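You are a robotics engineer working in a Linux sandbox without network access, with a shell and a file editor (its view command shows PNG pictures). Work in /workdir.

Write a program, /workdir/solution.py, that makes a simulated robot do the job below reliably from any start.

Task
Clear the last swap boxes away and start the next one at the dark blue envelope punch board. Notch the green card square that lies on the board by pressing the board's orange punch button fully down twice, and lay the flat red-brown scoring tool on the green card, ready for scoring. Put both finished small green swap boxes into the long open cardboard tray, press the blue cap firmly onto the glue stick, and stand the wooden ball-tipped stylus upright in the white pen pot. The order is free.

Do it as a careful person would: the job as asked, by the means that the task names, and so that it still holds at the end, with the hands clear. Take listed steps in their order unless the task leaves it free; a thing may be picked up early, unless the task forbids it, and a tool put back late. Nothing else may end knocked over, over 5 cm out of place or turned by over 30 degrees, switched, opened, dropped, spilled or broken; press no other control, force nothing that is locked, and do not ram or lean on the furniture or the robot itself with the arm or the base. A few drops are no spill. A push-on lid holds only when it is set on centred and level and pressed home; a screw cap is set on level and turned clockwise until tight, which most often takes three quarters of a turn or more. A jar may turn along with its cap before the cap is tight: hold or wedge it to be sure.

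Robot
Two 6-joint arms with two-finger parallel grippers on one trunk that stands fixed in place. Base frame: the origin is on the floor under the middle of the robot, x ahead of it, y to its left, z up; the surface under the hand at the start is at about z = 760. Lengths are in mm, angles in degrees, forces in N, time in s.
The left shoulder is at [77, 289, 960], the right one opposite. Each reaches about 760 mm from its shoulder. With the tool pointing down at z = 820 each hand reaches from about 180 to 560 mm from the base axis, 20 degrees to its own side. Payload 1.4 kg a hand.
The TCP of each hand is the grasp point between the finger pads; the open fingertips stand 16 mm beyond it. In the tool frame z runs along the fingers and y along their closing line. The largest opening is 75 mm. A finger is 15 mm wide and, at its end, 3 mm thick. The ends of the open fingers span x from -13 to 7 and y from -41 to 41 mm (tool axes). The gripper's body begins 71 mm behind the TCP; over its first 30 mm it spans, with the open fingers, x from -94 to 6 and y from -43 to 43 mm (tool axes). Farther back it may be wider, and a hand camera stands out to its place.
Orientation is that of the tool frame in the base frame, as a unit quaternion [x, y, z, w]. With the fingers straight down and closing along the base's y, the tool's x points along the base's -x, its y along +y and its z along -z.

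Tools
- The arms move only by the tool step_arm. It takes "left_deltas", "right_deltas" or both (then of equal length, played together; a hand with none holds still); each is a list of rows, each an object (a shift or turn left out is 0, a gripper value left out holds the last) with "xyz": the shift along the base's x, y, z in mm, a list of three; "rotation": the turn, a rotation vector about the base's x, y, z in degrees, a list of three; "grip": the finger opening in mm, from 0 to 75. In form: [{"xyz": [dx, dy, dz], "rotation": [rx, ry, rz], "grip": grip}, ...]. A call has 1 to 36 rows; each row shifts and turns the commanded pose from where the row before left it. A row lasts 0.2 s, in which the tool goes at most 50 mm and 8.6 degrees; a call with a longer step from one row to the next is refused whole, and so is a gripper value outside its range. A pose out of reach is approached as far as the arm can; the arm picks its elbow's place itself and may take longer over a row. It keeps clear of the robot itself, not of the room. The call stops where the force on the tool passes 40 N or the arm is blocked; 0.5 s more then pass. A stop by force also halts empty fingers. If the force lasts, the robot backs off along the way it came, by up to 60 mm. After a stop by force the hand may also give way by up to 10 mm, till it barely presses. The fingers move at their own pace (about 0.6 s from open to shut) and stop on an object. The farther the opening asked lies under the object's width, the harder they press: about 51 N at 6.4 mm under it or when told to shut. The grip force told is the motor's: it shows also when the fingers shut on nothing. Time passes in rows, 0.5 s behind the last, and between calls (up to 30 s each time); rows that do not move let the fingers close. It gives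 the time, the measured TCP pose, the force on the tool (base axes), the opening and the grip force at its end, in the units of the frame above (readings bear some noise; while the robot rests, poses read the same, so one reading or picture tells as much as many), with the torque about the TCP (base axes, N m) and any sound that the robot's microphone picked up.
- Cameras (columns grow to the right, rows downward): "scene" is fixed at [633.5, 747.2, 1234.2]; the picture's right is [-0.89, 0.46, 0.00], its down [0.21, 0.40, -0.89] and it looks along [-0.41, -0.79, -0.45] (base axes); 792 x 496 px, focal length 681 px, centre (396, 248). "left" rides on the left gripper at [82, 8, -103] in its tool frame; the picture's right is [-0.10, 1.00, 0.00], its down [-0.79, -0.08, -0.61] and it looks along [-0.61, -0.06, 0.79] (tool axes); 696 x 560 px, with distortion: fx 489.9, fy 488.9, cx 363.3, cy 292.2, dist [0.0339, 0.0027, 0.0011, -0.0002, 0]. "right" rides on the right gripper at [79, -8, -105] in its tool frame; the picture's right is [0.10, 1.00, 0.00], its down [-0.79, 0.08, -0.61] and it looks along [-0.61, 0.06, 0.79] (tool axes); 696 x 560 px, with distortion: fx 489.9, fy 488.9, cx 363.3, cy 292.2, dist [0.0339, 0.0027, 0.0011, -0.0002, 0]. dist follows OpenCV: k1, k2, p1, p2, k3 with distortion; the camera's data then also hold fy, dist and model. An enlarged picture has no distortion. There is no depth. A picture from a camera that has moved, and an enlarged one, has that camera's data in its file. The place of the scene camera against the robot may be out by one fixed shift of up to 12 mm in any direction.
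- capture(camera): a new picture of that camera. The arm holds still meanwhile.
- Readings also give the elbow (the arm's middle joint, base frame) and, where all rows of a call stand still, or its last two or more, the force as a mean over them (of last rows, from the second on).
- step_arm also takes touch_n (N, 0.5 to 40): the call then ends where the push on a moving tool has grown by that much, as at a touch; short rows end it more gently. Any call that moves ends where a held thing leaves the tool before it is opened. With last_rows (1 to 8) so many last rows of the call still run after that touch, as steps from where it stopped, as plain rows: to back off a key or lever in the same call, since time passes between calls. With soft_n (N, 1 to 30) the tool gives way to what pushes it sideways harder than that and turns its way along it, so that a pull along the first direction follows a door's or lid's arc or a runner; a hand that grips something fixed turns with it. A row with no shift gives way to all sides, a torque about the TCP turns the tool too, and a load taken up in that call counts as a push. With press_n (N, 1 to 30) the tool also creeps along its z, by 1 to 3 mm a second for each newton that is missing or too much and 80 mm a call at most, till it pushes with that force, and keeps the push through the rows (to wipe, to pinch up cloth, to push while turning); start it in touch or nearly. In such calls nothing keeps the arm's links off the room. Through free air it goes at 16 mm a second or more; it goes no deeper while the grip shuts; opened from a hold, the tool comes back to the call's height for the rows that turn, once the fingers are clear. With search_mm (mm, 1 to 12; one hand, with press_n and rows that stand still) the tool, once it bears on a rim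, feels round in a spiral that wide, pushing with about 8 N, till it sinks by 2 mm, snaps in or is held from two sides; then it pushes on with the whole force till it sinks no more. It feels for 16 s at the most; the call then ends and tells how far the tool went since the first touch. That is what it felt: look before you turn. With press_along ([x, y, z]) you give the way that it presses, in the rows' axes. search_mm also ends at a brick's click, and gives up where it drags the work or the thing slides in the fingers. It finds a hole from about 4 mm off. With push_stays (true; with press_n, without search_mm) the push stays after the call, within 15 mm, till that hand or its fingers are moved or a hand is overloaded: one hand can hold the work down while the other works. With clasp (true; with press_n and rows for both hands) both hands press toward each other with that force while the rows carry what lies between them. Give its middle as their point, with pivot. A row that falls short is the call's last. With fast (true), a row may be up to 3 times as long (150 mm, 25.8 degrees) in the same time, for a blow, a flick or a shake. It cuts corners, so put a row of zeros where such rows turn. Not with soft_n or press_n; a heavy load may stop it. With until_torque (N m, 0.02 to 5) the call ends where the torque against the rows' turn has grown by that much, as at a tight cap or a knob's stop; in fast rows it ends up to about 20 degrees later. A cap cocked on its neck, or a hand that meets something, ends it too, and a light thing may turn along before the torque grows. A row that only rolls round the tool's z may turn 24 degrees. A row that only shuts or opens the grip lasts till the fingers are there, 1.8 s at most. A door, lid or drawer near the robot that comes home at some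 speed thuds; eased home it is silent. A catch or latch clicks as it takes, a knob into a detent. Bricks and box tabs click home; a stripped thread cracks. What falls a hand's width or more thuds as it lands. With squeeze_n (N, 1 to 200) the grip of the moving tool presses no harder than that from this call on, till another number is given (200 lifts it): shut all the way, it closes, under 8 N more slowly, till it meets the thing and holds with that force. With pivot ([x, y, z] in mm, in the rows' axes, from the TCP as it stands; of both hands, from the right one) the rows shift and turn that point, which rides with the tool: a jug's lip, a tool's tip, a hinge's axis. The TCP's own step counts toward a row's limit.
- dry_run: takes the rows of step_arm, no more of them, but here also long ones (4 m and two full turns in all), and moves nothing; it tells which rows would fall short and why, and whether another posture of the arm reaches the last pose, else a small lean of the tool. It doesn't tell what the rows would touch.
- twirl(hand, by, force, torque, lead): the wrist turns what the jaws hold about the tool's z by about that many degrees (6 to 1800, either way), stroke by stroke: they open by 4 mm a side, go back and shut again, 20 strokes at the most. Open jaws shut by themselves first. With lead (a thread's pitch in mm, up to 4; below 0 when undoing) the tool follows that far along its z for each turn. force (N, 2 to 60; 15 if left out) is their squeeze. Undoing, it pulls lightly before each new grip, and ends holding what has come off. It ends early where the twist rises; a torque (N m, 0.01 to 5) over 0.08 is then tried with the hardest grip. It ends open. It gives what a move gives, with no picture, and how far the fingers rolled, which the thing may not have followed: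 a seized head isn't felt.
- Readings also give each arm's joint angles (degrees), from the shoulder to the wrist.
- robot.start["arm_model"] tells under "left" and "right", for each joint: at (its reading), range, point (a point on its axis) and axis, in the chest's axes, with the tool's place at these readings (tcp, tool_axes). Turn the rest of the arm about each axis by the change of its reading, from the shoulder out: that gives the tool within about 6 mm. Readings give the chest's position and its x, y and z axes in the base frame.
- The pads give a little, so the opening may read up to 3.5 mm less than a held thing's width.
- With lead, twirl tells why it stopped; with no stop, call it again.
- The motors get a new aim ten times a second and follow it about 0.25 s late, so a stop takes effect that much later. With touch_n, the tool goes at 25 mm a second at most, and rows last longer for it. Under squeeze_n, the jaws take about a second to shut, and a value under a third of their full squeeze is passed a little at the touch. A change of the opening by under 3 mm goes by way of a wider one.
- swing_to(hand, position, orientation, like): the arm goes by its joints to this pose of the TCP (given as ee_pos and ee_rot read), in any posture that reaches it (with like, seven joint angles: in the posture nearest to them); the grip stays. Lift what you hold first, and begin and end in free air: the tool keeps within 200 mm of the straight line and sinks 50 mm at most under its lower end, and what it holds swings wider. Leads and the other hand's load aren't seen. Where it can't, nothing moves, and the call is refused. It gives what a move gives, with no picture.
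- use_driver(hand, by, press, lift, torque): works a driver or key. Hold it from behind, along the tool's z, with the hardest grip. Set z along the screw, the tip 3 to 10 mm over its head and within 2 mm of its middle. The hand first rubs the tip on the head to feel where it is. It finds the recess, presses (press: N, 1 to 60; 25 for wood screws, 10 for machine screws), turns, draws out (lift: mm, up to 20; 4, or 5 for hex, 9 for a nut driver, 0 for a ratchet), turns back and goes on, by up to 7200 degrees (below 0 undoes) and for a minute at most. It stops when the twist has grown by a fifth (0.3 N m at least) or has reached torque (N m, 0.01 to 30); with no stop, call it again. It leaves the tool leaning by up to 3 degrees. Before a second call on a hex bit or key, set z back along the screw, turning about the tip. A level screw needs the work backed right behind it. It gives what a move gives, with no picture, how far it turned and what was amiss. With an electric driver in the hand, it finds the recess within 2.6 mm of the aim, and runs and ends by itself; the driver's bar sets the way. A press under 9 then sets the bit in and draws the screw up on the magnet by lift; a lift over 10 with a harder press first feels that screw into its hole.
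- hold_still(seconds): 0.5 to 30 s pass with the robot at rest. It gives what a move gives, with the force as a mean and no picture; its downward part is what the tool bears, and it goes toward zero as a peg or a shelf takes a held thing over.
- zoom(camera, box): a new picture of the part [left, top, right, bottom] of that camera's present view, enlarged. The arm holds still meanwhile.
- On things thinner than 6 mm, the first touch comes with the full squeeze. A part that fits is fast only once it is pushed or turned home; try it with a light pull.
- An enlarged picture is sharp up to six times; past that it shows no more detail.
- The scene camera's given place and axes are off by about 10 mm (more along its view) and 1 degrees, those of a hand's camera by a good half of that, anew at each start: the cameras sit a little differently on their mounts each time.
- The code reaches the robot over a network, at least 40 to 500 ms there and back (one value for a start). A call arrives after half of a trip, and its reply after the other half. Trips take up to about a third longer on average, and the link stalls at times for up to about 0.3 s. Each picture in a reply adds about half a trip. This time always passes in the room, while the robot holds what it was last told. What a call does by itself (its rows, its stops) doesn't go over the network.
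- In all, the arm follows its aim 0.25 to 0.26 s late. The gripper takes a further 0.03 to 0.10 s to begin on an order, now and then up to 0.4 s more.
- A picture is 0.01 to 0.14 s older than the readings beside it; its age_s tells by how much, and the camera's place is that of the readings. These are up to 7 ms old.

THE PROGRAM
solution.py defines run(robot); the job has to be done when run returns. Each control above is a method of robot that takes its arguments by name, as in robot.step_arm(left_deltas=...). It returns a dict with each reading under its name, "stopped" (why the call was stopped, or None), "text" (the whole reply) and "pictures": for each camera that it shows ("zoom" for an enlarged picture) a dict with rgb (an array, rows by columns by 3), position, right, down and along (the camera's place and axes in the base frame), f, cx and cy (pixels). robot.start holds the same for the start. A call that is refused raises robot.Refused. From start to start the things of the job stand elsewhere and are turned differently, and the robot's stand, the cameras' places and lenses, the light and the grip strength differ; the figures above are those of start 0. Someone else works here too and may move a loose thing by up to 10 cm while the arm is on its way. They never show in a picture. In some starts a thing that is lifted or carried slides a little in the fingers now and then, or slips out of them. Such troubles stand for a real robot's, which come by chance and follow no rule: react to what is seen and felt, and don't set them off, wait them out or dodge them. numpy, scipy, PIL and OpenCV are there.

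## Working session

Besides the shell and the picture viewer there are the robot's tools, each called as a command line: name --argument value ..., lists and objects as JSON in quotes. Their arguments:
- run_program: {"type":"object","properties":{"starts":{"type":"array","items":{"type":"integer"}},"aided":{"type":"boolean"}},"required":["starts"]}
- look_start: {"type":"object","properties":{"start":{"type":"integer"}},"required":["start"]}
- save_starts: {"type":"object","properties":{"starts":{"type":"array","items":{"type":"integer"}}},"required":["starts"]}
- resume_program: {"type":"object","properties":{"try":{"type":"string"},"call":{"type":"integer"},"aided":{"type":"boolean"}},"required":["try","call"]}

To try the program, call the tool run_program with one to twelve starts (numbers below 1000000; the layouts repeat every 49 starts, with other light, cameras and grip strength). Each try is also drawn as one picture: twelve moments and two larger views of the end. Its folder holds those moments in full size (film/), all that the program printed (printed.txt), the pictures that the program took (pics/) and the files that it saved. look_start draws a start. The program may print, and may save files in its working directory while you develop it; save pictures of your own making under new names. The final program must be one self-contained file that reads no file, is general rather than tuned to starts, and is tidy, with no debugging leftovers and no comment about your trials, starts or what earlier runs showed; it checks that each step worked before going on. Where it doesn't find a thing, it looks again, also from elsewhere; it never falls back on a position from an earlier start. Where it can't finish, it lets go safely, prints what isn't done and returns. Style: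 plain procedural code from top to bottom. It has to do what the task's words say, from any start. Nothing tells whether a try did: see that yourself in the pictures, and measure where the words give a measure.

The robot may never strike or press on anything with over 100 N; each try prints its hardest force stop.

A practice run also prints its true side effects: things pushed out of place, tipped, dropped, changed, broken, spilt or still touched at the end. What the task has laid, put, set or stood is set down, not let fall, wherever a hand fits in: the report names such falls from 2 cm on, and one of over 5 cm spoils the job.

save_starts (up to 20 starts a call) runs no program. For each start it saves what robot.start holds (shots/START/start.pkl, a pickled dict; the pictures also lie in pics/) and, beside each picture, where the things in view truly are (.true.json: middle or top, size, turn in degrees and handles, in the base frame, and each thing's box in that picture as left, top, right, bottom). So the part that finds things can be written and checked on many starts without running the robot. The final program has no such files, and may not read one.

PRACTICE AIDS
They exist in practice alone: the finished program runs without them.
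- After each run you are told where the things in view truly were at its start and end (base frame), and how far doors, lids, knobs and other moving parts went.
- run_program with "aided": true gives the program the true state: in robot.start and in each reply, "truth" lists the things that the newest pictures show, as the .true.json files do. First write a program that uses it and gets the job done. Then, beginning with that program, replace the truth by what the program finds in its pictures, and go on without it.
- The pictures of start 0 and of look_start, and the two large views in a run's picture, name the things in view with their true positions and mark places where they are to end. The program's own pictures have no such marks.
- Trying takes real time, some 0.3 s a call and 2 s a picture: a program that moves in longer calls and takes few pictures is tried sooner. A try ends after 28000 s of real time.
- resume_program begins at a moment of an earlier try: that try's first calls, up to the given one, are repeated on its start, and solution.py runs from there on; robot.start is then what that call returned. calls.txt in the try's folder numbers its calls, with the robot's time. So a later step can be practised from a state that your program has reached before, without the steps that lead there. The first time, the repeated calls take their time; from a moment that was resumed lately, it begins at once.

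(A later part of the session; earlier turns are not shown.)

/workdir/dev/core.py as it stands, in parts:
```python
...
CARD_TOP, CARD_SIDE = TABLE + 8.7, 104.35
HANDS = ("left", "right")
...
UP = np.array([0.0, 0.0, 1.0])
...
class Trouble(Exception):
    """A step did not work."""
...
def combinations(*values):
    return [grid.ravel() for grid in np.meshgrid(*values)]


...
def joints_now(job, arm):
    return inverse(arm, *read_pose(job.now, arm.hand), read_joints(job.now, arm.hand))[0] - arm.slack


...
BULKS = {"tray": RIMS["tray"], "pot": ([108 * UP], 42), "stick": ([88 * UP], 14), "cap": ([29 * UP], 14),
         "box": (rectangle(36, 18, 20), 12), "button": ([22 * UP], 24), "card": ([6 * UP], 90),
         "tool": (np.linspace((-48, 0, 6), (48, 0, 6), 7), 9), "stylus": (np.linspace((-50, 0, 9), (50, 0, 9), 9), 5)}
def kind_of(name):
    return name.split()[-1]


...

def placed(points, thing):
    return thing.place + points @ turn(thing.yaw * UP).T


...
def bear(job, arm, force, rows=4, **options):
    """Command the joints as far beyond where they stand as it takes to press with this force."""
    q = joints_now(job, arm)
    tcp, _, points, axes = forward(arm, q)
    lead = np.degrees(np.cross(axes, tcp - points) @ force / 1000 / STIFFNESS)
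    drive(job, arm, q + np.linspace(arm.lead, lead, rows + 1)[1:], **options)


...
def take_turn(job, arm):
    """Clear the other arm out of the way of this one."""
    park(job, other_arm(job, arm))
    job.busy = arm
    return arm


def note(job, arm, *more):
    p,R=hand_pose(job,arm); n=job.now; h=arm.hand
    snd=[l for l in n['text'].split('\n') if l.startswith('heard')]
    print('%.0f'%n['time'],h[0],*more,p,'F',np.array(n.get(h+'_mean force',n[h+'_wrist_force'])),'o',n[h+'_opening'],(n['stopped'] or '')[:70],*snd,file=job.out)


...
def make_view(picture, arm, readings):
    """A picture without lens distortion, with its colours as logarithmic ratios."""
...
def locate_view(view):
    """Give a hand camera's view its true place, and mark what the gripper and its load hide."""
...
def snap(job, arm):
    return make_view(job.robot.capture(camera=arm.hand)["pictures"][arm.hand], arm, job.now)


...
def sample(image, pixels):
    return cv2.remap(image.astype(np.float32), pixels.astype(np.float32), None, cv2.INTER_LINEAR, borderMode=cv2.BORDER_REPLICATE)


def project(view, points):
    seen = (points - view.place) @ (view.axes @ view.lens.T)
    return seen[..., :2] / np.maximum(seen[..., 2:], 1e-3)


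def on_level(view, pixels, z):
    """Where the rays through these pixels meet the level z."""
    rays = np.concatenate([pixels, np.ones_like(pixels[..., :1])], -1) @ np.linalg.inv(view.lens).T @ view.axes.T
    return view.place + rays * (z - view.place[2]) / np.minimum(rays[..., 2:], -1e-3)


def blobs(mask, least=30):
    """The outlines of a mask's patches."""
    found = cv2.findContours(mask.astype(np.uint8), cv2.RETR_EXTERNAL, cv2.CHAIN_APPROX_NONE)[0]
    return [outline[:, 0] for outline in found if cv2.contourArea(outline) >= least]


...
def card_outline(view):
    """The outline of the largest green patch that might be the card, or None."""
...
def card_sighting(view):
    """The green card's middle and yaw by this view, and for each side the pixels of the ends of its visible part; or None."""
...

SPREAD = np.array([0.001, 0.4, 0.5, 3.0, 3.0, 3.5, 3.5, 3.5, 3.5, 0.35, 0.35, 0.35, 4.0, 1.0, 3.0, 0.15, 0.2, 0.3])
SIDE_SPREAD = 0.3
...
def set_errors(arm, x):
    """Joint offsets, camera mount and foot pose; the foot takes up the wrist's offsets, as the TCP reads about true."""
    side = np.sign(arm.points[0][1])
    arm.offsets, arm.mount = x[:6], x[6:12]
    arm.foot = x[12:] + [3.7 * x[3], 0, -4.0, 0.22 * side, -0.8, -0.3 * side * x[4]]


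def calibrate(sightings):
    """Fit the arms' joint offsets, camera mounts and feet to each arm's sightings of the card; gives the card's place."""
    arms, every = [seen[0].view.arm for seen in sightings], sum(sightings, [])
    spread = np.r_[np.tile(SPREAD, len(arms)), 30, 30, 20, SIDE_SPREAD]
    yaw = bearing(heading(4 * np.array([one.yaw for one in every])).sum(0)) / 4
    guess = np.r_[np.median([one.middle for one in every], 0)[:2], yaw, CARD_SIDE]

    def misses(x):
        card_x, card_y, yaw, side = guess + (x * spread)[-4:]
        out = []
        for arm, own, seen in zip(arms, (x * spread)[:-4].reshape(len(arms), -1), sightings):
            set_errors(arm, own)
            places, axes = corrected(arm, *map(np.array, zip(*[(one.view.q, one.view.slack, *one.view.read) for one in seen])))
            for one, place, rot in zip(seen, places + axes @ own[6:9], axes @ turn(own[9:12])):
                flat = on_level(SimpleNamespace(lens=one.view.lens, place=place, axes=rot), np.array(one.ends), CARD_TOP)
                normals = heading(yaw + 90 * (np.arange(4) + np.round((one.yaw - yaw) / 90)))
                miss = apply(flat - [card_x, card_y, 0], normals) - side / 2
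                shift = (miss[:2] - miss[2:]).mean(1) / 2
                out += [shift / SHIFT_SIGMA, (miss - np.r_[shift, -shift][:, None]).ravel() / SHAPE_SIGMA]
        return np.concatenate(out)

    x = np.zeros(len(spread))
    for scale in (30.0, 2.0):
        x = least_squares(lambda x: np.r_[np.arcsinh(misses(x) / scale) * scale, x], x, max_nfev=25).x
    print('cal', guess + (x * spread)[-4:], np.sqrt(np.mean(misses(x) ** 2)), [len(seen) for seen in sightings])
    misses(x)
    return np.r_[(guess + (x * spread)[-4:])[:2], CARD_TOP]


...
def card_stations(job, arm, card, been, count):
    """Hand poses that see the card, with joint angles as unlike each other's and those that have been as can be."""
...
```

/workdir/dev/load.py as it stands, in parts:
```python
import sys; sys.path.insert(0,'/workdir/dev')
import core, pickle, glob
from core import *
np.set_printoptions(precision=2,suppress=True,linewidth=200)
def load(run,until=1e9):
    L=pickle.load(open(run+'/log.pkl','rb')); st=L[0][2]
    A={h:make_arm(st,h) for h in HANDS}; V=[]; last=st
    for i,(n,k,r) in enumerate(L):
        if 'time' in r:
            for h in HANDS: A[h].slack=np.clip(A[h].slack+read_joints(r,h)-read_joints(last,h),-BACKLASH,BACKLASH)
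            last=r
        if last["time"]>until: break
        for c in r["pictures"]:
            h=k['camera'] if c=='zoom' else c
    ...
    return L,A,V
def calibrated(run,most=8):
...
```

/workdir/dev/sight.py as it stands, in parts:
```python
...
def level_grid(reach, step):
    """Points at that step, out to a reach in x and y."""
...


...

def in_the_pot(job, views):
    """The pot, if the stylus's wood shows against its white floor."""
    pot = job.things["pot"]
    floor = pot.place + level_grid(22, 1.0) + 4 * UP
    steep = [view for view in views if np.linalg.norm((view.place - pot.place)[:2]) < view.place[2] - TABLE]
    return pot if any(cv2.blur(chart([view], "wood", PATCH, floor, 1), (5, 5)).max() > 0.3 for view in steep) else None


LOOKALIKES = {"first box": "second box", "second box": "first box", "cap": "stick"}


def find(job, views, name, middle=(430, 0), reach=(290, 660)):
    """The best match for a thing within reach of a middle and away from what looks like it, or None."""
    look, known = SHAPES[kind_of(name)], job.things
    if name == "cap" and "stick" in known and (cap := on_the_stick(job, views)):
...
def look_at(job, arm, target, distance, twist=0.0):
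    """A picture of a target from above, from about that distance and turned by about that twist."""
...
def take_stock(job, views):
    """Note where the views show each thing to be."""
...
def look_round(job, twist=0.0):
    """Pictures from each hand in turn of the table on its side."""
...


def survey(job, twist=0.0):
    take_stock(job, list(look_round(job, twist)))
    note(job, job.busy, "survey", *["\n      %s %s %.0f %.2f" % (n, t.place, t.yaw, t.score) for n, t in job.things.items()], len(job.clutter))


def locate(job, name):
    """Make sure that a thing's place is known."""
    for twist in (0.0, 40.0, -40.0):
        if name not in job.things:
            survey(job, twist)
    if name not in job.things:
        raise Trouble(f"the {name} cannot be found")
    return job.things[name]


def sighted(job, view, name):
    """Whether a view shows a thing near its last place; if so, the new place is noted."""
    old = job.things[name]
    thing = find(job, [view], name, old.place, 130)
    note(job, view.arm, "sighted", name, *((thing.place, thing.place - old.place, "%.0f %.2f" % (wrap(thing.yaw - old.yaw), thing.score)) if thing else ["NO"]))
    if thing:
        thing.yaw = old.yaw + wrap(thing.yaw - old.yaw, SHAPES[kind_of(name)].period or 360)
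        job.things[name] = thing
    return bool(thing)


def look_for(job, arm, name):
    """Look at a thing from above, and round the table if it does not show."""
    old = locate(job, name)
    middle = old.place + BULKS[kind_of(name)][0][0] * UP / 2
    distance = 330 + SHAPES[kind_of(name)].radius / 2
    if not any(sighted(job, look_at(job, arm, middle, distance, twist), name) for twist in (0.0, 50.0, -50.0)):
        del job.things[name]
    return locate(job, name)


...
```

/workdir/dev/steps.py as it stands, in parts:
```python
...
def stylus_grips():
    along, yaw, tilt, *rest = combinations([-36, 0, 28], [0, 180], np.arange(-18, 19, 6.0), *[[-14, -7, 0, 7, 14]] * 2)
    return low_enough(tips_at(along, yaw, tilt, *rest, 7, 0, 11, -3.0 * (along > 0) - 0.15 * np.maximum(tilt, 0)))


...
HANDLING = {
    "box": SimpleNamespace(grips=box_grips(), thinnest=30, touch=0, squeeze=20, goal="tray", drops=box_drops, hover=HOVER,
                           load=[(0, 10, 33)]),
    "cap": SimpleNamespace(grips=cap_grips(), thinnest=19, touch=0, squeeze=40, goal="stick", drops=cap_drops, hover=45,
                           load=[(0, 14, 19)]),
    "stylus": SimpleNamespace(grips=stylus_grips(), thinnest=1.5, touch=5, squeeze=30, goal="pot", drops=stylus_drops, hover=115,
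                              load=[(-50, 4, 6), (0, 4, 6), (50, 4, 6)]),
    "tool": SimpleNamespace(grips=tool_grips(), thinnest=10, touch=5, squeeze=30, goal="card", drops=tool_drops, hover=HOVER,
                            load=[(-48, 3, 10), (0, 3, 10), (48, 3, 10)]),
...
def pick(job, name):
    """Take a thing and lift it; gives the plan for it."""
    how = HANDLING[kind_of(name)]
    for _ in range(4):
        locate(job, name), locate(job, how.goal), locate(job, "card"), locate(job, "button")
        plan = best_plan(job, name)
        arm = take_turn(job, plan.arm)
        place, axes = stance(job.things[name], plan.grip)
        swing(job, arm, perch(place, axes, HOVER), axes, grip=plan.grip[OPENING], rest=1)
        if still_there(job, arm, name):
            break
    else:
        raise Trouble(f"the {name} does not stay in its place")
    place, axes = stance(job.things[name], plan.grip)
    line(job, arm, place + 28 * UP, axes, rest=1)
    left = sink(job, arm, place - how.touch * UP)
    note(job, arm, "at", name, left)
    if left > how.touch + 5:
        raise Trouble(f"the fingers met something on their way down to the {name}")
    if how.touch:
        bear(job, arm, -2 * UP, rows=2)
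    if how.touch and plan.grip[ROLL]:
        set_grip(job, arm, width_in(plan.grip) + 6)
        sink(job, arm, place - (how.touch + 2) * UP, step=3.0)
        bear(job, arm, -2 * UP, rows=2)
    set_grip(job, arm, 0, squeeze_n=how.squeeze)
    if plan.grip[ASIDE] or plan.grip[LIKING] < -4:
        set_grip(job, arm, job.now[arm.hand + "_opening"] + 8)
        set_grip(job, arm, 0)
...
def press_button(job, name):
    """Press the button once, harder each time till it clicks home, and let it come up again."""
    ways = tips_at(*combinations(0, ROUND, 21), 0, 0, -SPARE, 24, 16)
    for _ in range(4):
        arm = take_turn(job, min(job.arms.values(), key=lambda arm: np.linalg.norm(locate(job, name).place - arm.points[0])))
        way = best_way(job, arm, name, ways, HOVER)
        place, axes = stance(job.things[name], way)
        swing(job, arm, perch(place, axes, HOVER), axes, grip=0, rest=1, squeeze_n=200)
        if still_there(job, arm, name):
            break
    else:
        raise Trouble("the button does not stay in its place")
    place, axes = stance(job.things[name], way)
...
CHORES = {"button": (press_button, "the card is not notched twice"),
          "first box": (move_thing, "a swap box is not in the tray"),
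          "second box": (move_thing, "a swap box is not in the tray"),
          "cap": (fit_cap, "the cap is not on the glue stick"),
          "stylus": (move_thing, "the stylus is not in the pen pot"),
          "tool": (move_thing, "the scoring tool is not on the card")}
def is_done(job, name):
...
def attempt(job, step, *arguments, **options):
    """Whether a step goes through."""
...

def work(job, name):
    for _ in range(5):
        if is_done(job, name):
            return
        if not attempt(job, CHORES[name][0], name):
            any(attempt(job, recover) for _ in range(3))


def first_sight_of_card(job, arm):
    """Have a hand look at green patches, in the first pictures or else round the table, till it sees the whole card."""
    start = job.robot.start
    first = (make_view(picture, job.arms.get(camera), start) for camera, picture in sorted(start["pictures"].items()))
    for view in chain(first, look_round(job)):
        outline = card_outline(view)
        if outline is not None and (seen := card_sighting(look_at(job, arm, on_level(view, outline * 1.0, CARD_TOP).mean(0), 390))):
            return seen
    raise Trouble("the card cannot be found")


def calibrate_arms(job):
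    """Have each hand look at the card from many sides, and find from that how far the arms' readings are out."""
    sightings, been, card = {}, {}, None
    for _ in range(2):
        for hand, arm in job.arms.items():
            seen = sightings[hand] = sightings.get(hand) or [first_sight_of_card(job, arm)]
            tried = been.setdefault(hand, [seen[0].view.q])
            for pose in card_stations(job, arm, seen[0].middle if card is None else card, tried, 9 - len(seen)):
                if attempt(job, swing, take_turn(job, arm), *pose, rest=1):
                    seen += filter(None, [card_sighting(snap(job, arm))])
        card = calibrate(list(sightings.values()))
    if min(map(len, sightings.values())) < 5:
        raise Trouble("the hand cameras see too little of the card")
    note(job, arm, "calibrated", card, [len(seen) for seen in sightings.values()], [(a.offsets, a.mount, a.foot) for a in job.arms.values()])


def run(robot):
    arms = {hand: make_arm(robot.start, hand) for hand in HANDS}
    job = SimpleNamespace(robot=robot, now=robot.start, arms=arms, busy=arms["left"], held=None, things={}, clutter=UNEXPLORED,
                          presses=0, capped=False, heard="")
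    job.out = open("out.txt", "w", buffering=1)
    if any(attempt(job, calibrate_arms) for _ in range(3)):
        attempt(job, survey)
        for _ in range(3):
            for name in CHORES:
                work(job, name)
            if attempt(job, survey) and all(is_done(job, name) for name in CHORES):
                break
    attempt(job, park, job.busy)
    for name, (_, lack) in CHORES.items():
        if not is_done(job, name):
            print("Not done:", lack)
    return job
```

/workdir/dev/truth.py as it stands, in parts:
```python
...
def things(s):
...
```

```bash
cd /workdir; ulimit -v 3000000; cat > /tmp/v2.py <<'E'
import sys; sys.path.insert(0,'/workdir/dev')
from load import *
L,A,V=load('/workdir/runs/031_start31',135); del L
for v in V:
    if v.call in (23,27):
        print(v.call,card_sighting(v) is None)
        for outline in blobs((view:=v).red < -0.4, 400):
            flat = on_level(view, outline * 1.0, CARD_TOP); print(len(outline),cv2.contourArea(flat[:, :2].astype(np.float32)),flat.mean(0))
arms,_=pickle.load(open('/workdir/runs/031_start31/arms.pkl','rb'))
print([(a.offsets,a.mount,a.foot) for a in arms.values()])
E
timeout 100 python /tmp/v2.py; grep calibrated runs/03[12]*/out.txt | cut -c1-420
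```

```text
23 True
255 4415.153919774108 [547.91 329.75 768.7 ]
182 2953.6667943880893 [544.39 221.61 768.7 ]
476 11463.102708277445 [290.54  69.68 768.7 ]
27 True
454 16456.802775469318 [295.68 118.48 768.7 ]
[(array([-0.  ,  0.38, -0.75,  0.11, -0.38, -1.64]), array([ 1.42, -0.38,  4.56, -0.34, -0.19, -0.16]), array([ 0.52,  1.51, -1.34,  0.24, -0.84,  0.14])), (array([ 0.  , -0.07, -0.32,  6.24, -0.44,  3.04]), array([-1.51, -0.84, 10.89,  0.19, -0.29, -0.14]), array([22.95, -1.49, -5.1 ,  0.04, -0.39, -0.1 ]))]
runs/031_start31/out.txt:133 r calibrated [285.4  51.3 768.7] [6, 7] [(array([-0. ,  0.4, -0.8,  0.1, -0.4, -1.6]), array([ 1.4, -0.4,  4.6, -0.3, -0.2, -0.2]), array([ 0.5,  1.5, -1.3,  0.2, -0.8,  0.1])), (array([ 0. , -0.1, -0.3,  6.2, -0.4,  3. ]), array([-1.5, -0.8, 10.9,  0.2, -0.3, -0.1]), array([23. , -1.5, -5.1,  0. , -0.4, -0.1]))] [109.9  48.1 902.8] F [1.6 0.2 0.7] o 74.7 
runs/031_start34/out.txt:93 r calibrated [334.5  50.4 768.7] [9, 9] [(array([-0. ,  0.4, -0.4,  0.8, -1.4, -1.5]), array([-3.4, -4.2,  4.8, -0.3, -0.6, -0.3]), array([ 2.1,  1.5, -1.7,  0.4, -1.1,  0.5])), (array([-0. , -0.2, -0.4,  4.2,  0.4,  1.8]), array([-0.2, -4.9, -4.6,  0.1, -0.1, -0. ]), array([16.4, -1.5, -3.2, -0.5, -0.4,  0.1]))] [345.4  30.5 915.6] F [-4.9 -2.7  0.2] o 74.9 
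runs/032_start1/out.txt:102 r calibrated [333.7  49.8 768.7] [8, 8] [(array([ 0. ,  0.4, -0.1, -0.7, -1.4, -3.3]), array([ 0.5,  0.6,  0.5, -0.3,  0.5,  0.4]), array([-2.4,  1.6,  1.3,  0.3, -0.9,  0.4])), (array([ 0. ,  0. , -0.5,  0.4,  1. ,  0.9]), array([2.2, 1.1, 1.9, 0.3, 0.7, 0.5]), array([ 1.4, -1.6,  1.2, -0.2, -0.4,  0.3]))] [396.7  23.3 936.3] F [-5.1 -6.8 -1.8] o 75.0 
runs/032_start14/out.txt:107 r calibrated [332.7   5.1 768.7] [9, 8] [(array([ 0. ,  0.4, -0.3,  1. ,  3.7, -1.4]), array([ 2.1,  0.8, -6.9, -0.2, -0.4, -0.4]), array([ 4.4, -0.2, -1.7,  0.1, -1.2, -1.2])), (array([ 0. ,  0.5, -0.4,  1.1, -3. , -0.3]), array([-1. , -0.5,  9.8,  0.3, -0.1, -0. ]), array([ 3.2,  0.2, -0.3, -0.3, -0.9, -0.8]))] [ 446.9 -124.6  898.7] F [-5.6 -1.8 -0.8] o 75.2 
runs/032_start3/out.txt:109 r calibrated [335.6  50.4 768.7] [9, 8] [(array([ 0. , -0.1, -0.9, -1.4,  1.3,  1.2]), array([  0.2,  -1.9, -12.8,   0.2,  -0.2,  -0.2]), array([-6.2,  0.5, -0. ,  0.4, -0.4, -0.5])), (array([ 0. , -0. , -0.5, -0.4,  0.5, -0.1]), array([-0.3, -3.1, -8.7, -0.5, -0.2, -0.1]), array([-0.8, -0.5,  2.1, -0.2, -0.2,  0.2]))] [214.1  61.1 899.4] F [1.3 4.5 0.5] o 74.9 
runs/032_start31/out.txt:125 r calibrated [284.4  51.3 768.7] [5, 7] [(array([ 0. ,  0.5, -0.7, -0. , -0.4, -1.8]), array([ 1.2, -0.3,  4.5, -0.3, -0.2, -0.1]), array([-0.4,  1.9, -1. ,  0.2, -0.8,  0.1])), (array([ 0. , -0.2, -0.2,  6.3, -0.8,  3.2]), array([-1.1,  0.8,  9.4,  0.3, -0.2, -0.1]), array([23.6, -1.9, -7.2, -0.1, -0.6, -0.2]))] [149.4 -65.5 898. ] F [1.  3.1 0.5] o 74.7 
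```

```bash
cd /workdir; ulimit -v 3000000; python - <<'E'
s=open('dev/core.py').read()
s=s.replace('''def calibrate(sightings):
    """Fit the arms' joint offsets, camera mounts and feet to each arm's sightings of the card; gives the card's place."""''','''def card_sightings(views):
    """The sightings of the card in these views, placed by the latest calibration."""
    for view in views:
        locate_view(view)
    return list(filter(None, map(card_sighting, views)))


def calibrate(sightings):
    """Fit the arms' joint offsets, camera mounts and feet to each arm's sightings of the card."""''')
# keep the helper above the constants
a=s.index("def card_sightings(views):"); b=s.index("def calibrate(sightings):"); h=s[a:b]; s=s[:a]+s[b:]
s=s.replace("SPREAD = np.array([0.001",h+"SPREAD = np.array([0.001")
s=s.replace('''    misses(x)
    return np.r_[(guess + (x * spread)[-4:])[:2], CARD_TOP]
''','''    for arm, own in zip(arms, (x * spread)[:-4].reshape(len(arms), -1)):
        set_errors(arm, own)
''')
open('dev/core.py','w').write(s)

s=open('dev/steps.py').read()
a=s.index("def first_sight_of_card(job, arm):"); b=s.index("def run(robot):")
s=s[:a]+'''def first_view_of_card(job, arm):
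    """Have a hand look at green patches, in the first pictures or else round the table, till it sees the whole card."""
    start = job.robot.start
    first = (make_view(picture, job.arms.get(camera), start) for camera, picture in sorted(start["pictures"].items()))
    for hint in chain(first, look_round(job)):
        outline = card_outline(hint)
        if outline is not None and card_sighting(view := look_at(job, arm, on_level(hint, outline * 1.0, CARD_TOP).mean(0), 390)):
            return view
    raise Trouble("the card cannot be found")


def calibrate_arms(job):
    """Have each hand look at the card from many sides, and find from that how far the arms' readings are out."""
    views, been = {hand: [] for hand in HANDS}, {hand: [] for hand in HANDS}
    for _ in range(2):
        for hand, arm in job.arms.items():
            if not card_sightings(views[hand]):
                views[hand].append(first_view_of_card(job, arm))
                been[hand].append(joints_now(job, arm))
            seen = card_sightings(views[hand])
            for pose in card_stations(job, arm, seen[0].middle, been[hand], 9 - len(seen)):
                if attempt(job, swing, take_turn(job, arm), *pose, rest=1):
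                    views[hand].append(snap(job, arm))
        sightings = [card_sightings(views[hand]) for hand in HANDS]
        calibrate(sightings)
    if min(map(len, sightings)) < 5:
        raise Trouble("the hand cameras see too little of the card")
    note(job, arm, "calibrated", [len(seen) for seen in sightings], [(a.offsets, a.mount, a.foot) for a in job.arms.values()])


'''+s[b:]
s=s.replace("combinations([-36, 0, 28], [0, 180]","combinations([-34, 0, 28], [0, 180]")
s=s.replace("thinnest=1.5, touch=5, squeeze=30","thinnest=1.5, touch=9, squeeze=16").replace("thinnest=10, touch=5, squeeze=30","thinnest=10, touch=9, squeeze=30")
s=s.replace("bear(job, arm, -2 * UP, rows=2)","bear(job, arm, -3 * UP, rows=2)")
s=s.replace('''def work(job, name):
    for _ in range(5):
        if is_done(job, name):
            return
''','''def work(job, name):
    """Do one chore, in several tries if need be; give it up if a thing that it needs is nowhere to be found."""
    needs = ["card", "button"] + ([] if name == "button" else [name, HANDLING[kind_of(name)].goal])
    for _ in range(5):
        if is_done(job, name) or not attempt(job, locate, *needs) or is_done(job, name):
            return
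''')
s=s.replace('''        locate(job, name), locate(job, how.goal), locate(job, "card"), locate(job, "button")
''','''        locate(job, name, how.goal, "card", "button")
''')
s=s.replace('''        for _ in range(3):
            for name in CHORES:''','''        for _ in range(2):
            for name in CHORES:''')
open('dev/steps.py','w').write(s)

s=open('dev/sight.py').read()
a=s.index("def in_the_pot(job, views):"); b=s.index("LOOKALIKES =")
s=s[:a]+'''def in_the_pot(job, views):
    """The pot, if a steep view of its whole mouth shows a streak of the stylus's wood in it."""
    pot, grid = job.things["pot"], level_grid(36, 1.0)
    mouth, inside = pot.place + 98 * UP, np.linalg.norm(grid, axis=-1) < 30
    for view in views:
        pixels, distance = project(view, mouth + grid), np.linalg.norm(view.place - mouth)
        if distance < min(450, 1.55 * (view.place - mouth)[2]) and sample(view.free, pixels)[inside].min() == 1:
            warmth = cv2.blur(sample(view.red - view.blue, pixels), (5, 5))[inside]
            if np.percentile(warmth, 98) - np.median(warmth) > 0.33:
                return pot
    return None


'''+s[b:]
s=s.replace('''def survey(job, twist=0.0):
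    take_stock(job, list(look_round(job, twist)))
''','''def survey(job, twist=0.0):
    """Find all things anew; if the stylus lies nowhere, look into the pot as well."""
    take_stock(job, list(look_round(job, twist)))
    if "pot" in job.things and "stylus" not in job.things and not job.held:
        if in_the_pot(job, [look_at(job, job.arms["right"], job.things["pot"].place + 98 * UP, 280, twist)]):
            job.things["stylus"] = job.things["pot"]
''')
a=s.index("def locate(job, name):"); b=s.index("def sighted(")
s=s[:a]+'''def locate(job, *names):
    """Make sure that the places of these things are known; gives the first."""
    for twist in (0.0, 40.0, -40.0):
        if not all(name in job.things for name in names):
            survey(job, twist)
    for name in names:
        if name not in job.things:
            raise Trouble(f"the {name} cannot be found")
    return job.things[names[0]]


'''+s[b:]
s=s.replace('''    middle = old.place + BULKS[kind_of(name)][0][0] * UP / 2
''','''    middle = old.place + (70 * UP if old is job.things.get("pot") else BULKS[kind_of(name)][0][0] * UP / 2)
''')
open('dev/sight.py','w').write(s)
E
grep -n "def survey" -A12 dev/sight.py; python -c "
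import sys; sys.path.insert(0,'dev'); import steps"
```

```text
245:def survey(job, twist=0.0):
246-    """Find all things anew; if the stylus lies nowhere, look into the pot as well."""
247-    take_stock(job, list(look_round(job, twist)))
248-    if "pot" in job.things and "stylus" not in job.things and not job.held:
249-        if in_the_pot(job, [look_at(job, job.arms["right"], job.things["pot"].place + 98 * UP, 280, twist)]):
250-            job.things["stylus"] = job.things["pot"]
251-    note(job, job.busy, "survey", *["\n      %s %s %.0f %.2f" % (n, t.place, t.yaw, t.score) for n, t in job.things.items()], len(job.clutter))
252-
253-
254-def locate(job, *names):
255-    """Make sure that the places of these things are known; gives the first."""
256-    for twist in (0.0, 40.0, -40.0):
257-        if not all(name in job.things for name in names):
```

```bash
cd /workdir; python - <<'E'
s=open('dev/sight.py').read()
s=s.replace('''    if "pot" in job.things and "stylus" not in job.things and not job.held:
        if in_the_pot(job, [look_at(job, job.arms["right"], job.things["pot"].place + 98 * UP, 280, twist)]):
            job.things["stylus"] = job.things["pot"]
''','''    pot = job.things.get("pot")
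    if pot and "stylus" not in job.things and not job.held:
        if in_the_pot(job, [look_at(job, nearest_arm(job, pot), pot.place + 98 * UP, 280, twist)]):
            job.things["stylus"] = pot
''')
open('dev/sight.py','w').write(s)
s=open('dev/core.py').read()
s=s.replace('''def placed(points, thing):''','''def nearest_arm(job, thing):
    return min(job.arms.values(), key=lambda arm: np.linalg.norm(thing.place - arm.points[0]))


def placed(points, thing):''')
open('dev/core.py','w').write(s)
s=open('dev/steps.py').read()
s=s.replace("take_turn(job, min(job.arms.values(), key=lambda arm: np.linalg.norm(locate(job, name).place - arm.points[0])))","take_turn(job, nearest_arm(job, locate(job, name)))")
open('dev/steps.py','w').write(s)
E
python -c "
import sys; sys.path.insert(0,'dev'); import steps"
```

```text
(no output)
```

run_program --starts '[31,1,38,2]'

```text
start 31: the program ran to its end; ended at 804 s after 338 calls; force stops 1, the hardest at 40 N; side effects: none; picture: runs/033_start31/film.png
truly, at the start (base frame, mm): orange punch button middle [349.0, 50.0, 787.0], slid to -0.0 (shut 0.0, open 8.0); swap box middle [499.0, 215.0, 773.0], turned -90.0 degrees; cardboard tray top [301.0, 312.0, 764.0], turned -36.0 degrees; swap box middle [499.0, 125.0, 773.0], turned -90.0 degrees; glue stick middle [499.0, 15.0, 804.0], turned -90.0 degrees; scoring tool middle [221.0, -225.0, 763.0], turned 45.0 degrees; card square middle [285.0, 50.0, 768.0]; ball stylus middle [333.0, -321.0, 764.0], turned -155.0 degrees; pen pot top [390.0, -145.0, 764.0], turned -90.0 degrees; pen pot middle [390.0, -145.0, 809.0], turned -90.0 degrees; envelope punch board middle [291.0, 49.0, 771.0], turned -90.0 degrees; cardboard tray middle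 [301.0, 312.0, 774.0], turned -36.0 degrees; glue stick cap middle [500.0, -70.0, 778.0], turned -90.0 degrees; circle punch lever middle [497.0, -276.0, 802.0], turned to -0.0 degrees (shut 0.0, open 7.0); circle punch middle [503.0, -275.0, 775.0], turned -86.0 degrees; card square middle [504.0, 386.0, 763.0]
truly, at the end (base frame, mm): swap box middle [262.0, 336.0, 773.0], turned 14.0 degrees; cardboard tray top [301.0, 312.0, 764.0], turned -36.0 degrees; swap box middle [334.0, 285.0, 773.0], turned -96.0 degrees; glue stick middle [500.0, 14.0, 804.0], turned -90.0 degrees; ball stylus middle [393.0, -147.0, 806.0], turned 36.0 degrees; pen pot top [390.0, -145.0, 764.0], turned -90.0 degrees; cardboard tray middle [301.0, 312.0, 774.0], turned -36.0 degrees; kitchen scale tare button middle [468.0, 629.0, 779.0], slid to -0.0 (shut 0.0, open 2.0); flower embosser lever middle [513.0, -501.0, 808.0], turned to -0.0 degrees (shut 0.0, open 7.0); chipboard tag middle [475.0, -630.0, 761.0], turned -87.0 degrees; heart punch lever middle [504.0, -385.0, 803.0], turned to -0.0 degrees (shut 0.0, open 7.0); flower embosser middle [513.0, -501.0, 775.0], turned -88.0 degrees; card square middle [504.0, 386.0, 763.0]; heart punch middle [508.0, -385.0, 775.0], turned -95.0 degrees; circle punch lever middle [497.0, -276.0, 802.0], turned to -0.0 degrees (shut 0.0, open 7.0)
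truly, parts that move: orange punch button slides from 0 (shut) to 8 (open) mm: -0 at the start, -0 to 8 on the way, -0 at the end; circle punch lever turns from 0 (shut) to 7 (open) degrees: -0 at the start, -0 to -0 on the way, -0 at the end; heart punch lever turns from 0 (shut) to 7 (open) degrees: -0 at the start, -0 to -0 on the way, -0 at the end; flower embosser lever turns from 0 (shut) to 7 (open) degrees: -0 at the start, -0 to -0 on the way, -0 at the end; kitchen scale tare button slides from 0 (shut) to 2 (open) mm: -0 at the start, -0 to -0 on the way, -0 at the end; red ink pad lid turns from 0 (shut) to 180 (open) degrees: -0 at the start, -0 to -0 on the way, -0 at the end
cal [285.3  51.2  -0.3 104.4] 0.668659307750564 [9, 8]
cal [285.6  51.8  -0.3 104.4] 0.8815329132748934 [9, 9]
fit cap: the hand has no room at the stick

start 1: the program ran to its end; ended at 525 s after 293 calls; force stops 0; side effects: none; picture: runs/033_start1/film.png
truly, at the start (base frame, mm): orange punch button middle [399.0, 50.0, 787.0], slid to -0.0 (shut 0.0, open 8.0); swap box middle [549.0, 215.0, 773.0], turned -90.0 degrees; cardboard tray top [339.0, 327.0, 764.0], turned 48.0 degrees; swap box middle [549.0, 125.0, 773.0], turned -90.0 degrees; glue stick middle [549.0, 15.0, 804.0], turned -90.0 degrees; scoring tool middle [321.0, -171.0, 763.0], turned -46.0 degrees; card square middle [335.0, 50.0, 768.0]; ball stylus middle [345.0, -312.0, 764.0], turned -28.0 degrees; pen pot top [440.0, -145.0, 764.0], turned -90.0 degrees; pen pot middle [440.0, -145.0, 809.0], turned -90.0 degrees; cardboard tray middle [339.0, 327.0, 774.0], turned 48.0 degrees; envelope punch board middle [341.0, 49.0, 771.0], turned -90.0 degrees; glue stick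 cap middle [550.0, -70.0, 778.0], turned -90.0 degrees; card square middle [554.0, 386.0, 763.0]; circle punch lever middle [547.0, -276.0, 802.0], turned to -0.0 degrees (shut 0.0, open 7.0); circle punch middle [553.0, -275.0, 775.0], turned -86.0 degrees
truly, at the end (base frame, mm): orange punch button middle [400.0, 50.0, 787.0], slid to -0.0 (shut 0.0, open 8.0); swap box middle [369.0, 358.0, 773.0], turned -172.0 degrees; cardboard tray top [339.0, 327.0, 764.0], turned 48.0 degrees; swap box middle [308.0, 293.0, 773.0], turned -72.0 degrees; glue stick middle [550.0, 14.0, 804.0], turned -90.0 degrees; scoring tool middle [331.0, 51.0, 771.0], turned 59.0 degrees; card square middle [335.0, 50.0, 768.0]; ball stylus middle [464.0, -135.0, 818.0], turned 23.0 degrees; pen pot top [440.0, -145.0, 764.0], turned -90.0 degrees; cardboard tray middle [339.0, 327.0, 774.0], turned 48.0 degrees; kitchen scale tare button middle [518.0, 629.0, 779.0], slid to -0.0 (shut 0.0, open 2.0); flower embosser lever middle [563.0, -501.0, 808.0], turned to -0.0 degrees (shut 0.0, open 7.0); chipboard tag middle [525.0, -630.0, 761.0], turned -87.0 degrees; heart punch lever middle [554.0, -385.0, 803.0], turned to -0.0 degrees (shut 0.0, open 7.0); flower embosser middle [563.0, -501.0, 775.0], turned -88.0 degrees; card square middle [554.0, 386.0, 763.0]
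truly, parts that move: orange punch button slides from 0 (shut) to 8 (open) mm: -0 at the start, -0 to 8 on the way, -0 at the end; circle punch lever turns from 0 (shut) to 7 (open) degrees: -0 at the start, -0 to -0 on the way, -0 at the end; heart punch lever turns from 0 (shut) to 7 (open) degrees: -0 at the start, -0 to -0 on the way, -0 at the end; flower embosser lever turns from 0 (shut) to 7 (open) degrees: -0 at the start, -0 to -0 on the way, -0 at the end; kitchen scale tare button slides from 0 (shut) to 2 (open) mm: -0 at the start, -0 to -0 on the way, -0 at the end; green ink pad lid turns from 0 (shut) to 180 (open) degrees: -0 at the start, -0 to -0 on the way, -0 at the end
cal [335.4  49.3  -0.2 104.2] 0.6163602048620763 [9, 9]
cal [335.4  49.3  -0.2 104.2] 0.6093984845198429 [9, 9]

start 38: the program ran to its end; ended at 535 s after 274 calls; force stops 1, the hardest at 40 N; side effects: none; picture: runs/033_start38/film.png
truly, at the start (base frame, mm): orange punch button middle [349.0, 50.0, 787.0], slid to -0.0 (shut 0.0, open 8.0); swap box middle [499.0, 215.0, 773.0], turned -90.0 degrees; cardboard tray top [299.0, 387.0, 764.0], turned 113.0 degrees; swap box middle [499.0, 125.0, 773.0], turned -90.0 degrees; glue stick middle [499.0, 15.0, 804.0], turned -90.0 degrees; scoring tool middle [237.0, -142.0, 763.0], turned -16.0 degrees; card square middle [285.0, 50.0, 768.0]; ball stylus middle [278.0, -261.0, 764.0], turned -145.0 degrees; pen pot top [380.0, -155.0, 764.0], turned -26.0 degrees; envelope punch board middle [291.0, 49.0, 771.0], turned -90.0 degrees; pen pot middle [380.0, -155.0, 809.0], turned -26.0 degrees; glue stick cap middle [500.0, -70.0, 778.0], turned -90.0 degrees; cardboard tray middle [299.0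, 387.0, 774.0], turned 113.0 degrees; circle punch lever middle [497.0, -276.0, 802.0], turned to -0.0 degrees (shut 0.0, open 7.0); grid paper pad middle [599.0, 35.0, 762.0], turned -86.0 degrees; circle punch middle [503.0, -275.0, 775.0], turned -86.0 degrees
truly, at the end (base frame, mm): orange punch button middle [349.0, 50.0, 787.0], slid to -0.0 (shut 0.0, open 8.0); swap box middle [285.0, 431.0, 773.0], turned 41.0 degrees; cardboard tray top [299.0, 387.0, 764.0], turned 113.0 degrees; swap box middle [311.0, 347.0, 773.0], turned -178.0 degrees; glue stick middle [499.0, 14.0, 804.0], turned -89.0 degrees; scoring tool middle [280.0, 53.0, 771.0], turned -63.0 degrees; card square middle [285.0, 50.0, 768.0]; ball stylus middle [390.0, -173.0, 816.0], turned 127.0 degrees; pen pot top [380.0, -155.0, 764.0], turned -26.0 degrees; cardboard tray middle [299.0, 387.0, 774.0], turned 113.0 degrees; kitchen scale tare button middle [468.0, 629.0, 779.0], slid to -0.0 (shut 0.0, open 2.0); flower embosser lever middle [513.0, -501.0, 808.0], turned to -0.0 degrees (shut 0.0, open 7.0); chipboard tag middle [475.0, -630.0, 761.0], turned -87.0 degrees; heart punch lever middle [504.0, -385.0, 803.0], turned to -0.0 degrees (shut 0.0, open 7.0); flower embosser middle [513.0, -501.0, 775.0], turned -88.0 degrees; card square middle [504.0, 386.0, 763.0]
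truly, parts that move: orange punch button slides from 0 (shut) to 8 (open) mm: -0 at the start, -0 to 8 on the way, -0 at the end; circle punch lever turns from 0 (shut) to 7 (open) degrees: -0 at the start, -0 to -0 on the way, -0 at the end; flower embosser lever turns from 0 (shut) to 7 (open) degrees: -0 at the start, -0 to -0 on the way, -0 at the end; heart punch lever turns from 0 (shut) to 7 (open) degrees: -0 at the start, -0 to -0 on the way, -0 at the end; kitchen scale tare button slides from 0 (shut) to 2 (open) mm: -0 at the start, -0 to -0 on the way, -0 at the end
cal [281.3  48.   -0.2 104.3] 0.6851868176718294 [9, 8]
cal [281.9  48.2  -0.2 104.4] 0.7194811591373484 [9, 9]

start 2: the program ran to its end; ended at 1016 s after 386 calls; force stops 1, the hardest at 40 N; side effects: none; picture: runs/033_start2/film.png
truly, at the start (base frame, mm): orange punch button middle [399.0, 0.0, 787.0], slid to -0.0 (shut 0.0, open 8.0); swap box middle [549.0, 165.0, 773.0], turned -90.0 degrees; cardboard tray top [301.0, 285.0, 764.0], turned -101.0 degrees; swap box middle [549.0, 75.0, 773.0], turned -90.0 degrees; glue stick middle [549.0, -35.0, 804.0], turned -90.0 degrees; scoring tool middle [300.0, -249.0, 763.0], turned 136.0 degrees; card square middle [335.0, 0.0, 768.0]; ball stylus middle [395.0, -406.0, 764.0], turned -166.0 degrees; pen pot top [440.0, -195.0, 764.0], turned -90.0 degrees; pen pot middle [440.0, -195.0, 809.0], turned -90.0 degrees; envelope punch board middle [341.0, -1.0, 771.0], turned -90.0 degrees; glue stick cap middle [550.0, -120.0, 778.0], turned -90.0 degrees; circle punch lever middle [547.0, -326.0, 802.0], turned to -0.0 degrees (shut 0.0, open 7.0); cardboard tray middle [301.0, 285.0, 774.0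], turned -101.0 degrees; circle punch middle [553.0, -325.0, 775.0], turned -86.0 degrees; heart punch lever middle [554.0, -435.0, 803.0], turned to -0.0 degrees (shut 0.0, open 7.0)
truly, at the end (base frame, mm): orange punch button middle [399.0, 0.0, 787.0], slid to -0.0 (shut 0.0, open 8.0); swap box middle [308.0, 329.0, 773.0], turned -61.0 degrees; cardboard tray top [301.0, 287.0, 764.0], turned -101.0 degrees; swap box middle [287.0, 247.0, 773.0], turned -32.0 degrees; glue stick middle [549.0, -36.0, 804.0], turned -90.0 degrees; scoring tool middle [331.0, -2.0, 771.0], turned -77.0 degrees; card square middle [335.0, 0.0, 768.0]; ball stylus middle [443.0, -193.0, 806.0], turned -44.0 degrees; pen pot top [440.0, -195.0, 764.0], turned -90.0 degrees; cardboard tray middle [301.0, 287.0, 774.0], turned -101.0 degrees; heart punch lever middle [554.0, -435.0, 803.0], turned to -0.0 degrees (shut 0.0, open 7.0); flower embosser lever middle [563.0, -551.0, 808.0], turned to -0.0 degrees (shut 0.0, open 7.0); chipboard tag middle [525.0, -680.0, 761.0], turned -87.0 degrees; heart punch middle [558.0, -435.0, 775.0], turned -95.0 degrees; pen pot middle [440.0, -195.0, 809.0], turned -90.0 degrees; circle punch lever middle [547.0, -326.0, 802.0], turned to -0.0 degrees (shut 0.0, open 7.0)
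truly, parts that move: orange punch button slides from 0 (shut) to 8 (open) mm: -0 at the start, -0 to 8 on the way, -0 at the end; circle punch lever turns from 0 (shut) to 7 (open) degrees: -0 at the start, -0 to -0 on the way, -0 at the end; heart punch lever turns from 0 (shut) to 7 (open) degrees: -0 at the start, -0 to -0 on the way, -0 at the end; flower embosser lever turns from 0 (shut) to 7 (open) degrees: -0 at the start, -0 to -0 on the way, -0 at the end; kitchen scale tare button slides from 0 (shut) to 2 (open) mm: -0 at the start, -0 to -0 on the way, -0 at the end
cal [334.9  -3.   -0.2 104.5] 0.7311674005917491 [9, 9]
cal [335.   -3.1  -0.2 104.5] 0.7340626537825164 [9, 9]
move thing: the fingers missed the second box
move thing: the stylus does not stay in its place
move thing: the stylus does not stay in its place
move thing: the stylus does not stay in its place
move thing: the stylus does not stay in its place
```

```bash
cd /workdir; cat > dev/o.sh <<'E'
#!/bin/bash
# o.sh RUN pattern : compact log
grep -v "^      " /workdir/runs/$1/out.txt | sed 's/ F \[[^]]*\]//; s/  */ /g; s/\[ /[/g' | grep -i -E "${2:-.}" | cut -c1-${3:-170}
E
chmod +x dev/o.sh; echo 31; dev/o.sh 033_start31 "cap|stick|TROUBLE|stylus|down|side"; echo 2;  dev/o.sh 033_start2 "stylus|TROUBLE" | head -60
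```

```text
31
254 l down 10.757389643443844 [331.3 289.3 791.9] o 52.8 
304 l down 2.8711715788098218 [262.3 339.7 784.2] o 35.2 
322 r sighted cap [498. -71. 764.] [-2. -2. 0.] 0 0.73 [474.8 -63.8 851.8] o 41.0 
337 r at cap -0.2012801970097371 [493.8 -69.2 791.5] o 41.0 
339 r shut cap [-4.3 0.8 27.7 350. 21. 0. 0. 41.5 0. ] [493.4 -69.4 790.7] o 24.6 
344 r sighted stick NO [421.6 -43.8 997.4] o 24.6 
348 r sighted stick [516.5 89.5 764. ] [17. 73. 0.] 0 0.38 [478.8 -80.4 1001.6] o 24.6 
348 r TROUBLE fit_cap ['cap'] the hand has no room at the stick [478.8 -80.4 1001.6] o 24.6 
362 r down 0.8557597257101861 [493.7 -68.8 791.5] o 24.6 
368 r sighted cap [501.6 -68. 764. ] [3. 1.5 -0.9] 0 0.68 [432.1 -109.2 977.4] o 74.7 
382 l sighted cap [499.6 -64. 764. ] [-2. 4. 0.] 0 0.72 [474.5 -47.5 854.8] o 41.1 
397 l at cap 0.8287360649252378 [495.5 -60.1 792.7] o 41.1 
399 l shut cap [-4. 3.4 27.9 320. 30. 0. 0. 41.5 0. ] [494.9 -60. 791.4] o 24.3 
404 l sighted stick [499.5 17.5 764. ] [-17. -72. 0.] 0 0.49 [428.8 132.4 1003.7] o 24.2 
414 r side 0.8802475943641873 290.0 [0.5 0.7 -0.5] [430.4 -90.9 952.6] o 74.7 
417 l cap in hand [7.1 -0.5 27.6] [8.5 -0. 26.7] cap [502.2 15. 861.2] stick [499.6 18. 764. ] [495.6 19.2 888.6] o 24.2 
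450 l sighted cap [501.4 16.4 824. ] [2. -2. -3.4] -10 0.72 [408. 82.4 1021.1] o 75.0 
463 r sighted stylus NO [359.5 -307.2 838.8] o 22.9 
467 r sighted stylus [330.5 -320. 760. ] [-1. 0. 0.] 1 0.87 [318.1 -322.8 997.8] o 74.9 
485 r at stylus 8.109287563637281 [360.1 -306.3 775.8] o 22.6 
488 r shut stylus [-32. -0. 16.7 180. 0. 0. 0. 23. -0. ] [360.1 -306.6 776.9] o 6.6 
505 r down -0.2500105942292521 [395.5 -133.6 865.4] o 6.6 
514 r sighted stylus NO [359.2 -161.8 1028.5] o 74.8 
518 r sighted stylus NO [382.3 -177.6 1029. ] o 74.8 
524 r sighted stylus [390.5 -143. 760. ] [0. 0. 0.] 0 0.25 [346.7 -125.1 1029.9] o 74.8 
563 r down 0.32836929074289856 [284.4 68.3 788.5] o 14.8 
2
289 l TROUBLE move_thing ['second box'] the fingers missed the second box [546.5 72.3 783.8] o 0.0 
423 r sighted stylus [399.5 -410.5 760. ] [2. 0.5 0. ] 0 0.86 [367.4 -418.9 840.5] o 23.2 
437 r at stylus 9.921367154397672 [370.9 -417.2 777.6] o 23.2 
440 r shut stylus [30. -0. 16.7 180. 0. 0. 0. 23. -3. ] [371.7 -417.1 777.7] o 7.0 
463 r sighted stylus [320. 87.2 768. ] [-0.5 0.5 -1.2] -0 0.91 [273.8 7.4 985.5] o 75.1 
479 l sighted stylus [316. 82.2 768. ] [-4. -5. 0.] -174 0.50 [358.6 125.1 850.1] o 23.1 
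493 l sighted stylus [318. 85.2 768. ] [2. 3. 0.] 174 0.67 [285.3 38.1 849.4] o 23.1 
506 l sighted stylus [316.5 82.7 768. ] [-1.5 -2.5 0. ] -175 0.60 [356.1 121.7 850. ] o 23.1 
520 l sighted stylus [317.5 84.7 768. ] [1. 2. 0.] 175 0.69 [287. 40. 847.7] o 23.1 
520 l TROUBLE move_thing ['stylus'] the stylus does not stay in its place [287. 40. 847.7] o 23.1 
536 l sighted stylus [315.5 82.7 768. ] [-2. -2. 0.] -175 0.61 [354.9 120.4 846.3] o 23.4 
549 l sighted stylus [318. 85.7 768. ] [2.5 3. 0. ] 175 0.67 [283.3 40. 843.7] o 23.4 
563 l sighted stylus [316.5 82.2 768. ] [-1.5 -3.5 0. ] -175 0.60 [356. 123.7 845.2] o 23.4 
577 l sighted stylus [317.5 85.2 768. ] [1. 3. 0.] 175 0.67 [283.6 38.2 845. ] o 23.4 
577 l TROUBLE move_thing ['stylus'] the stylus does not stay in its place [283.6 38.2 845. ] o 23.4 
593 l sighted stylus [316. 82.2 768. ] [-1.5 -3. 0. ] -175 0.60 [354.6 123.2 843.5] o 23.2 
606 l sighted stylus [318. 85.2 768. ] [2. 3. 0.] 175 0.67 [283.4 41.1 843.9] o 23.2 
620 l sighted stylus [317. 82.7 768. ] [-1. -2.5 0. ] -175 0.60 [356.9 123.9 844.8] o 23.2 
633 l sighted stylus [318. 85.2 768. ] [1. 2.5 0. ] 175 0.67 [284.4 40.3 845.1] o 23.2 
633 l TROUBLE move_thing ['stylus'] the stylus does not stay in its place [284.4 40.3 845.1] o 23.2 
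649 l sighted stylus [316.5 82.7 768. ] [-1.5 -2.5 0. ] -174 0.55 [359.2 122.6 846.4] o 22.8 
662 l sighted stylus [318. 85.7 768. ] [1.5 3. 0. ] 174 0.67 [285.5 40.6 844.8] o 22.8 
675 l sighted stylus [316.5 82.2 768. ] [-1.5 -3.5 0. ] -175 0.61 [356. 123. 845.1] o 22.8 
689 l sighted stylus [318. 85.2 768. ] [1.5 3. 0. ] 175 0.67 [282.9 39.8 845. ] o 22.8 
689 l TROUBLE move_thing ['stylus'] the stylus does not stay in its place [282.9 39.8 845. ] o 22.8 
819 l sighted stylus [316. 82.5 768. ] [-4. -3.5 0. ] -175 0.51 [359.6 124.5 844.8] o 23.5 
826 l sighted stylus [316.5 83. 768. ] [0.5 0.5 0. ] 0 0.64 [347.3 120.7 843.1] o 23.5 
839 l at stylus 10.07801125073604 [334.6 104. 787.7] o 23.5 
842 l shut stylus [29.5 0. 18.6 0. -18. 0. 0. 23. -3. ] [336.3 103.8 787.6] o 7.7 
868 l sighted stylus NO [349.1 -74.4 1006.7] o 74.7 
872 l sighted stylus NO [260.4 -158.6 978.6] o 74.7 
878 l sighted stylus NO [451.8 -16.4 971.9] o 74.7 
```

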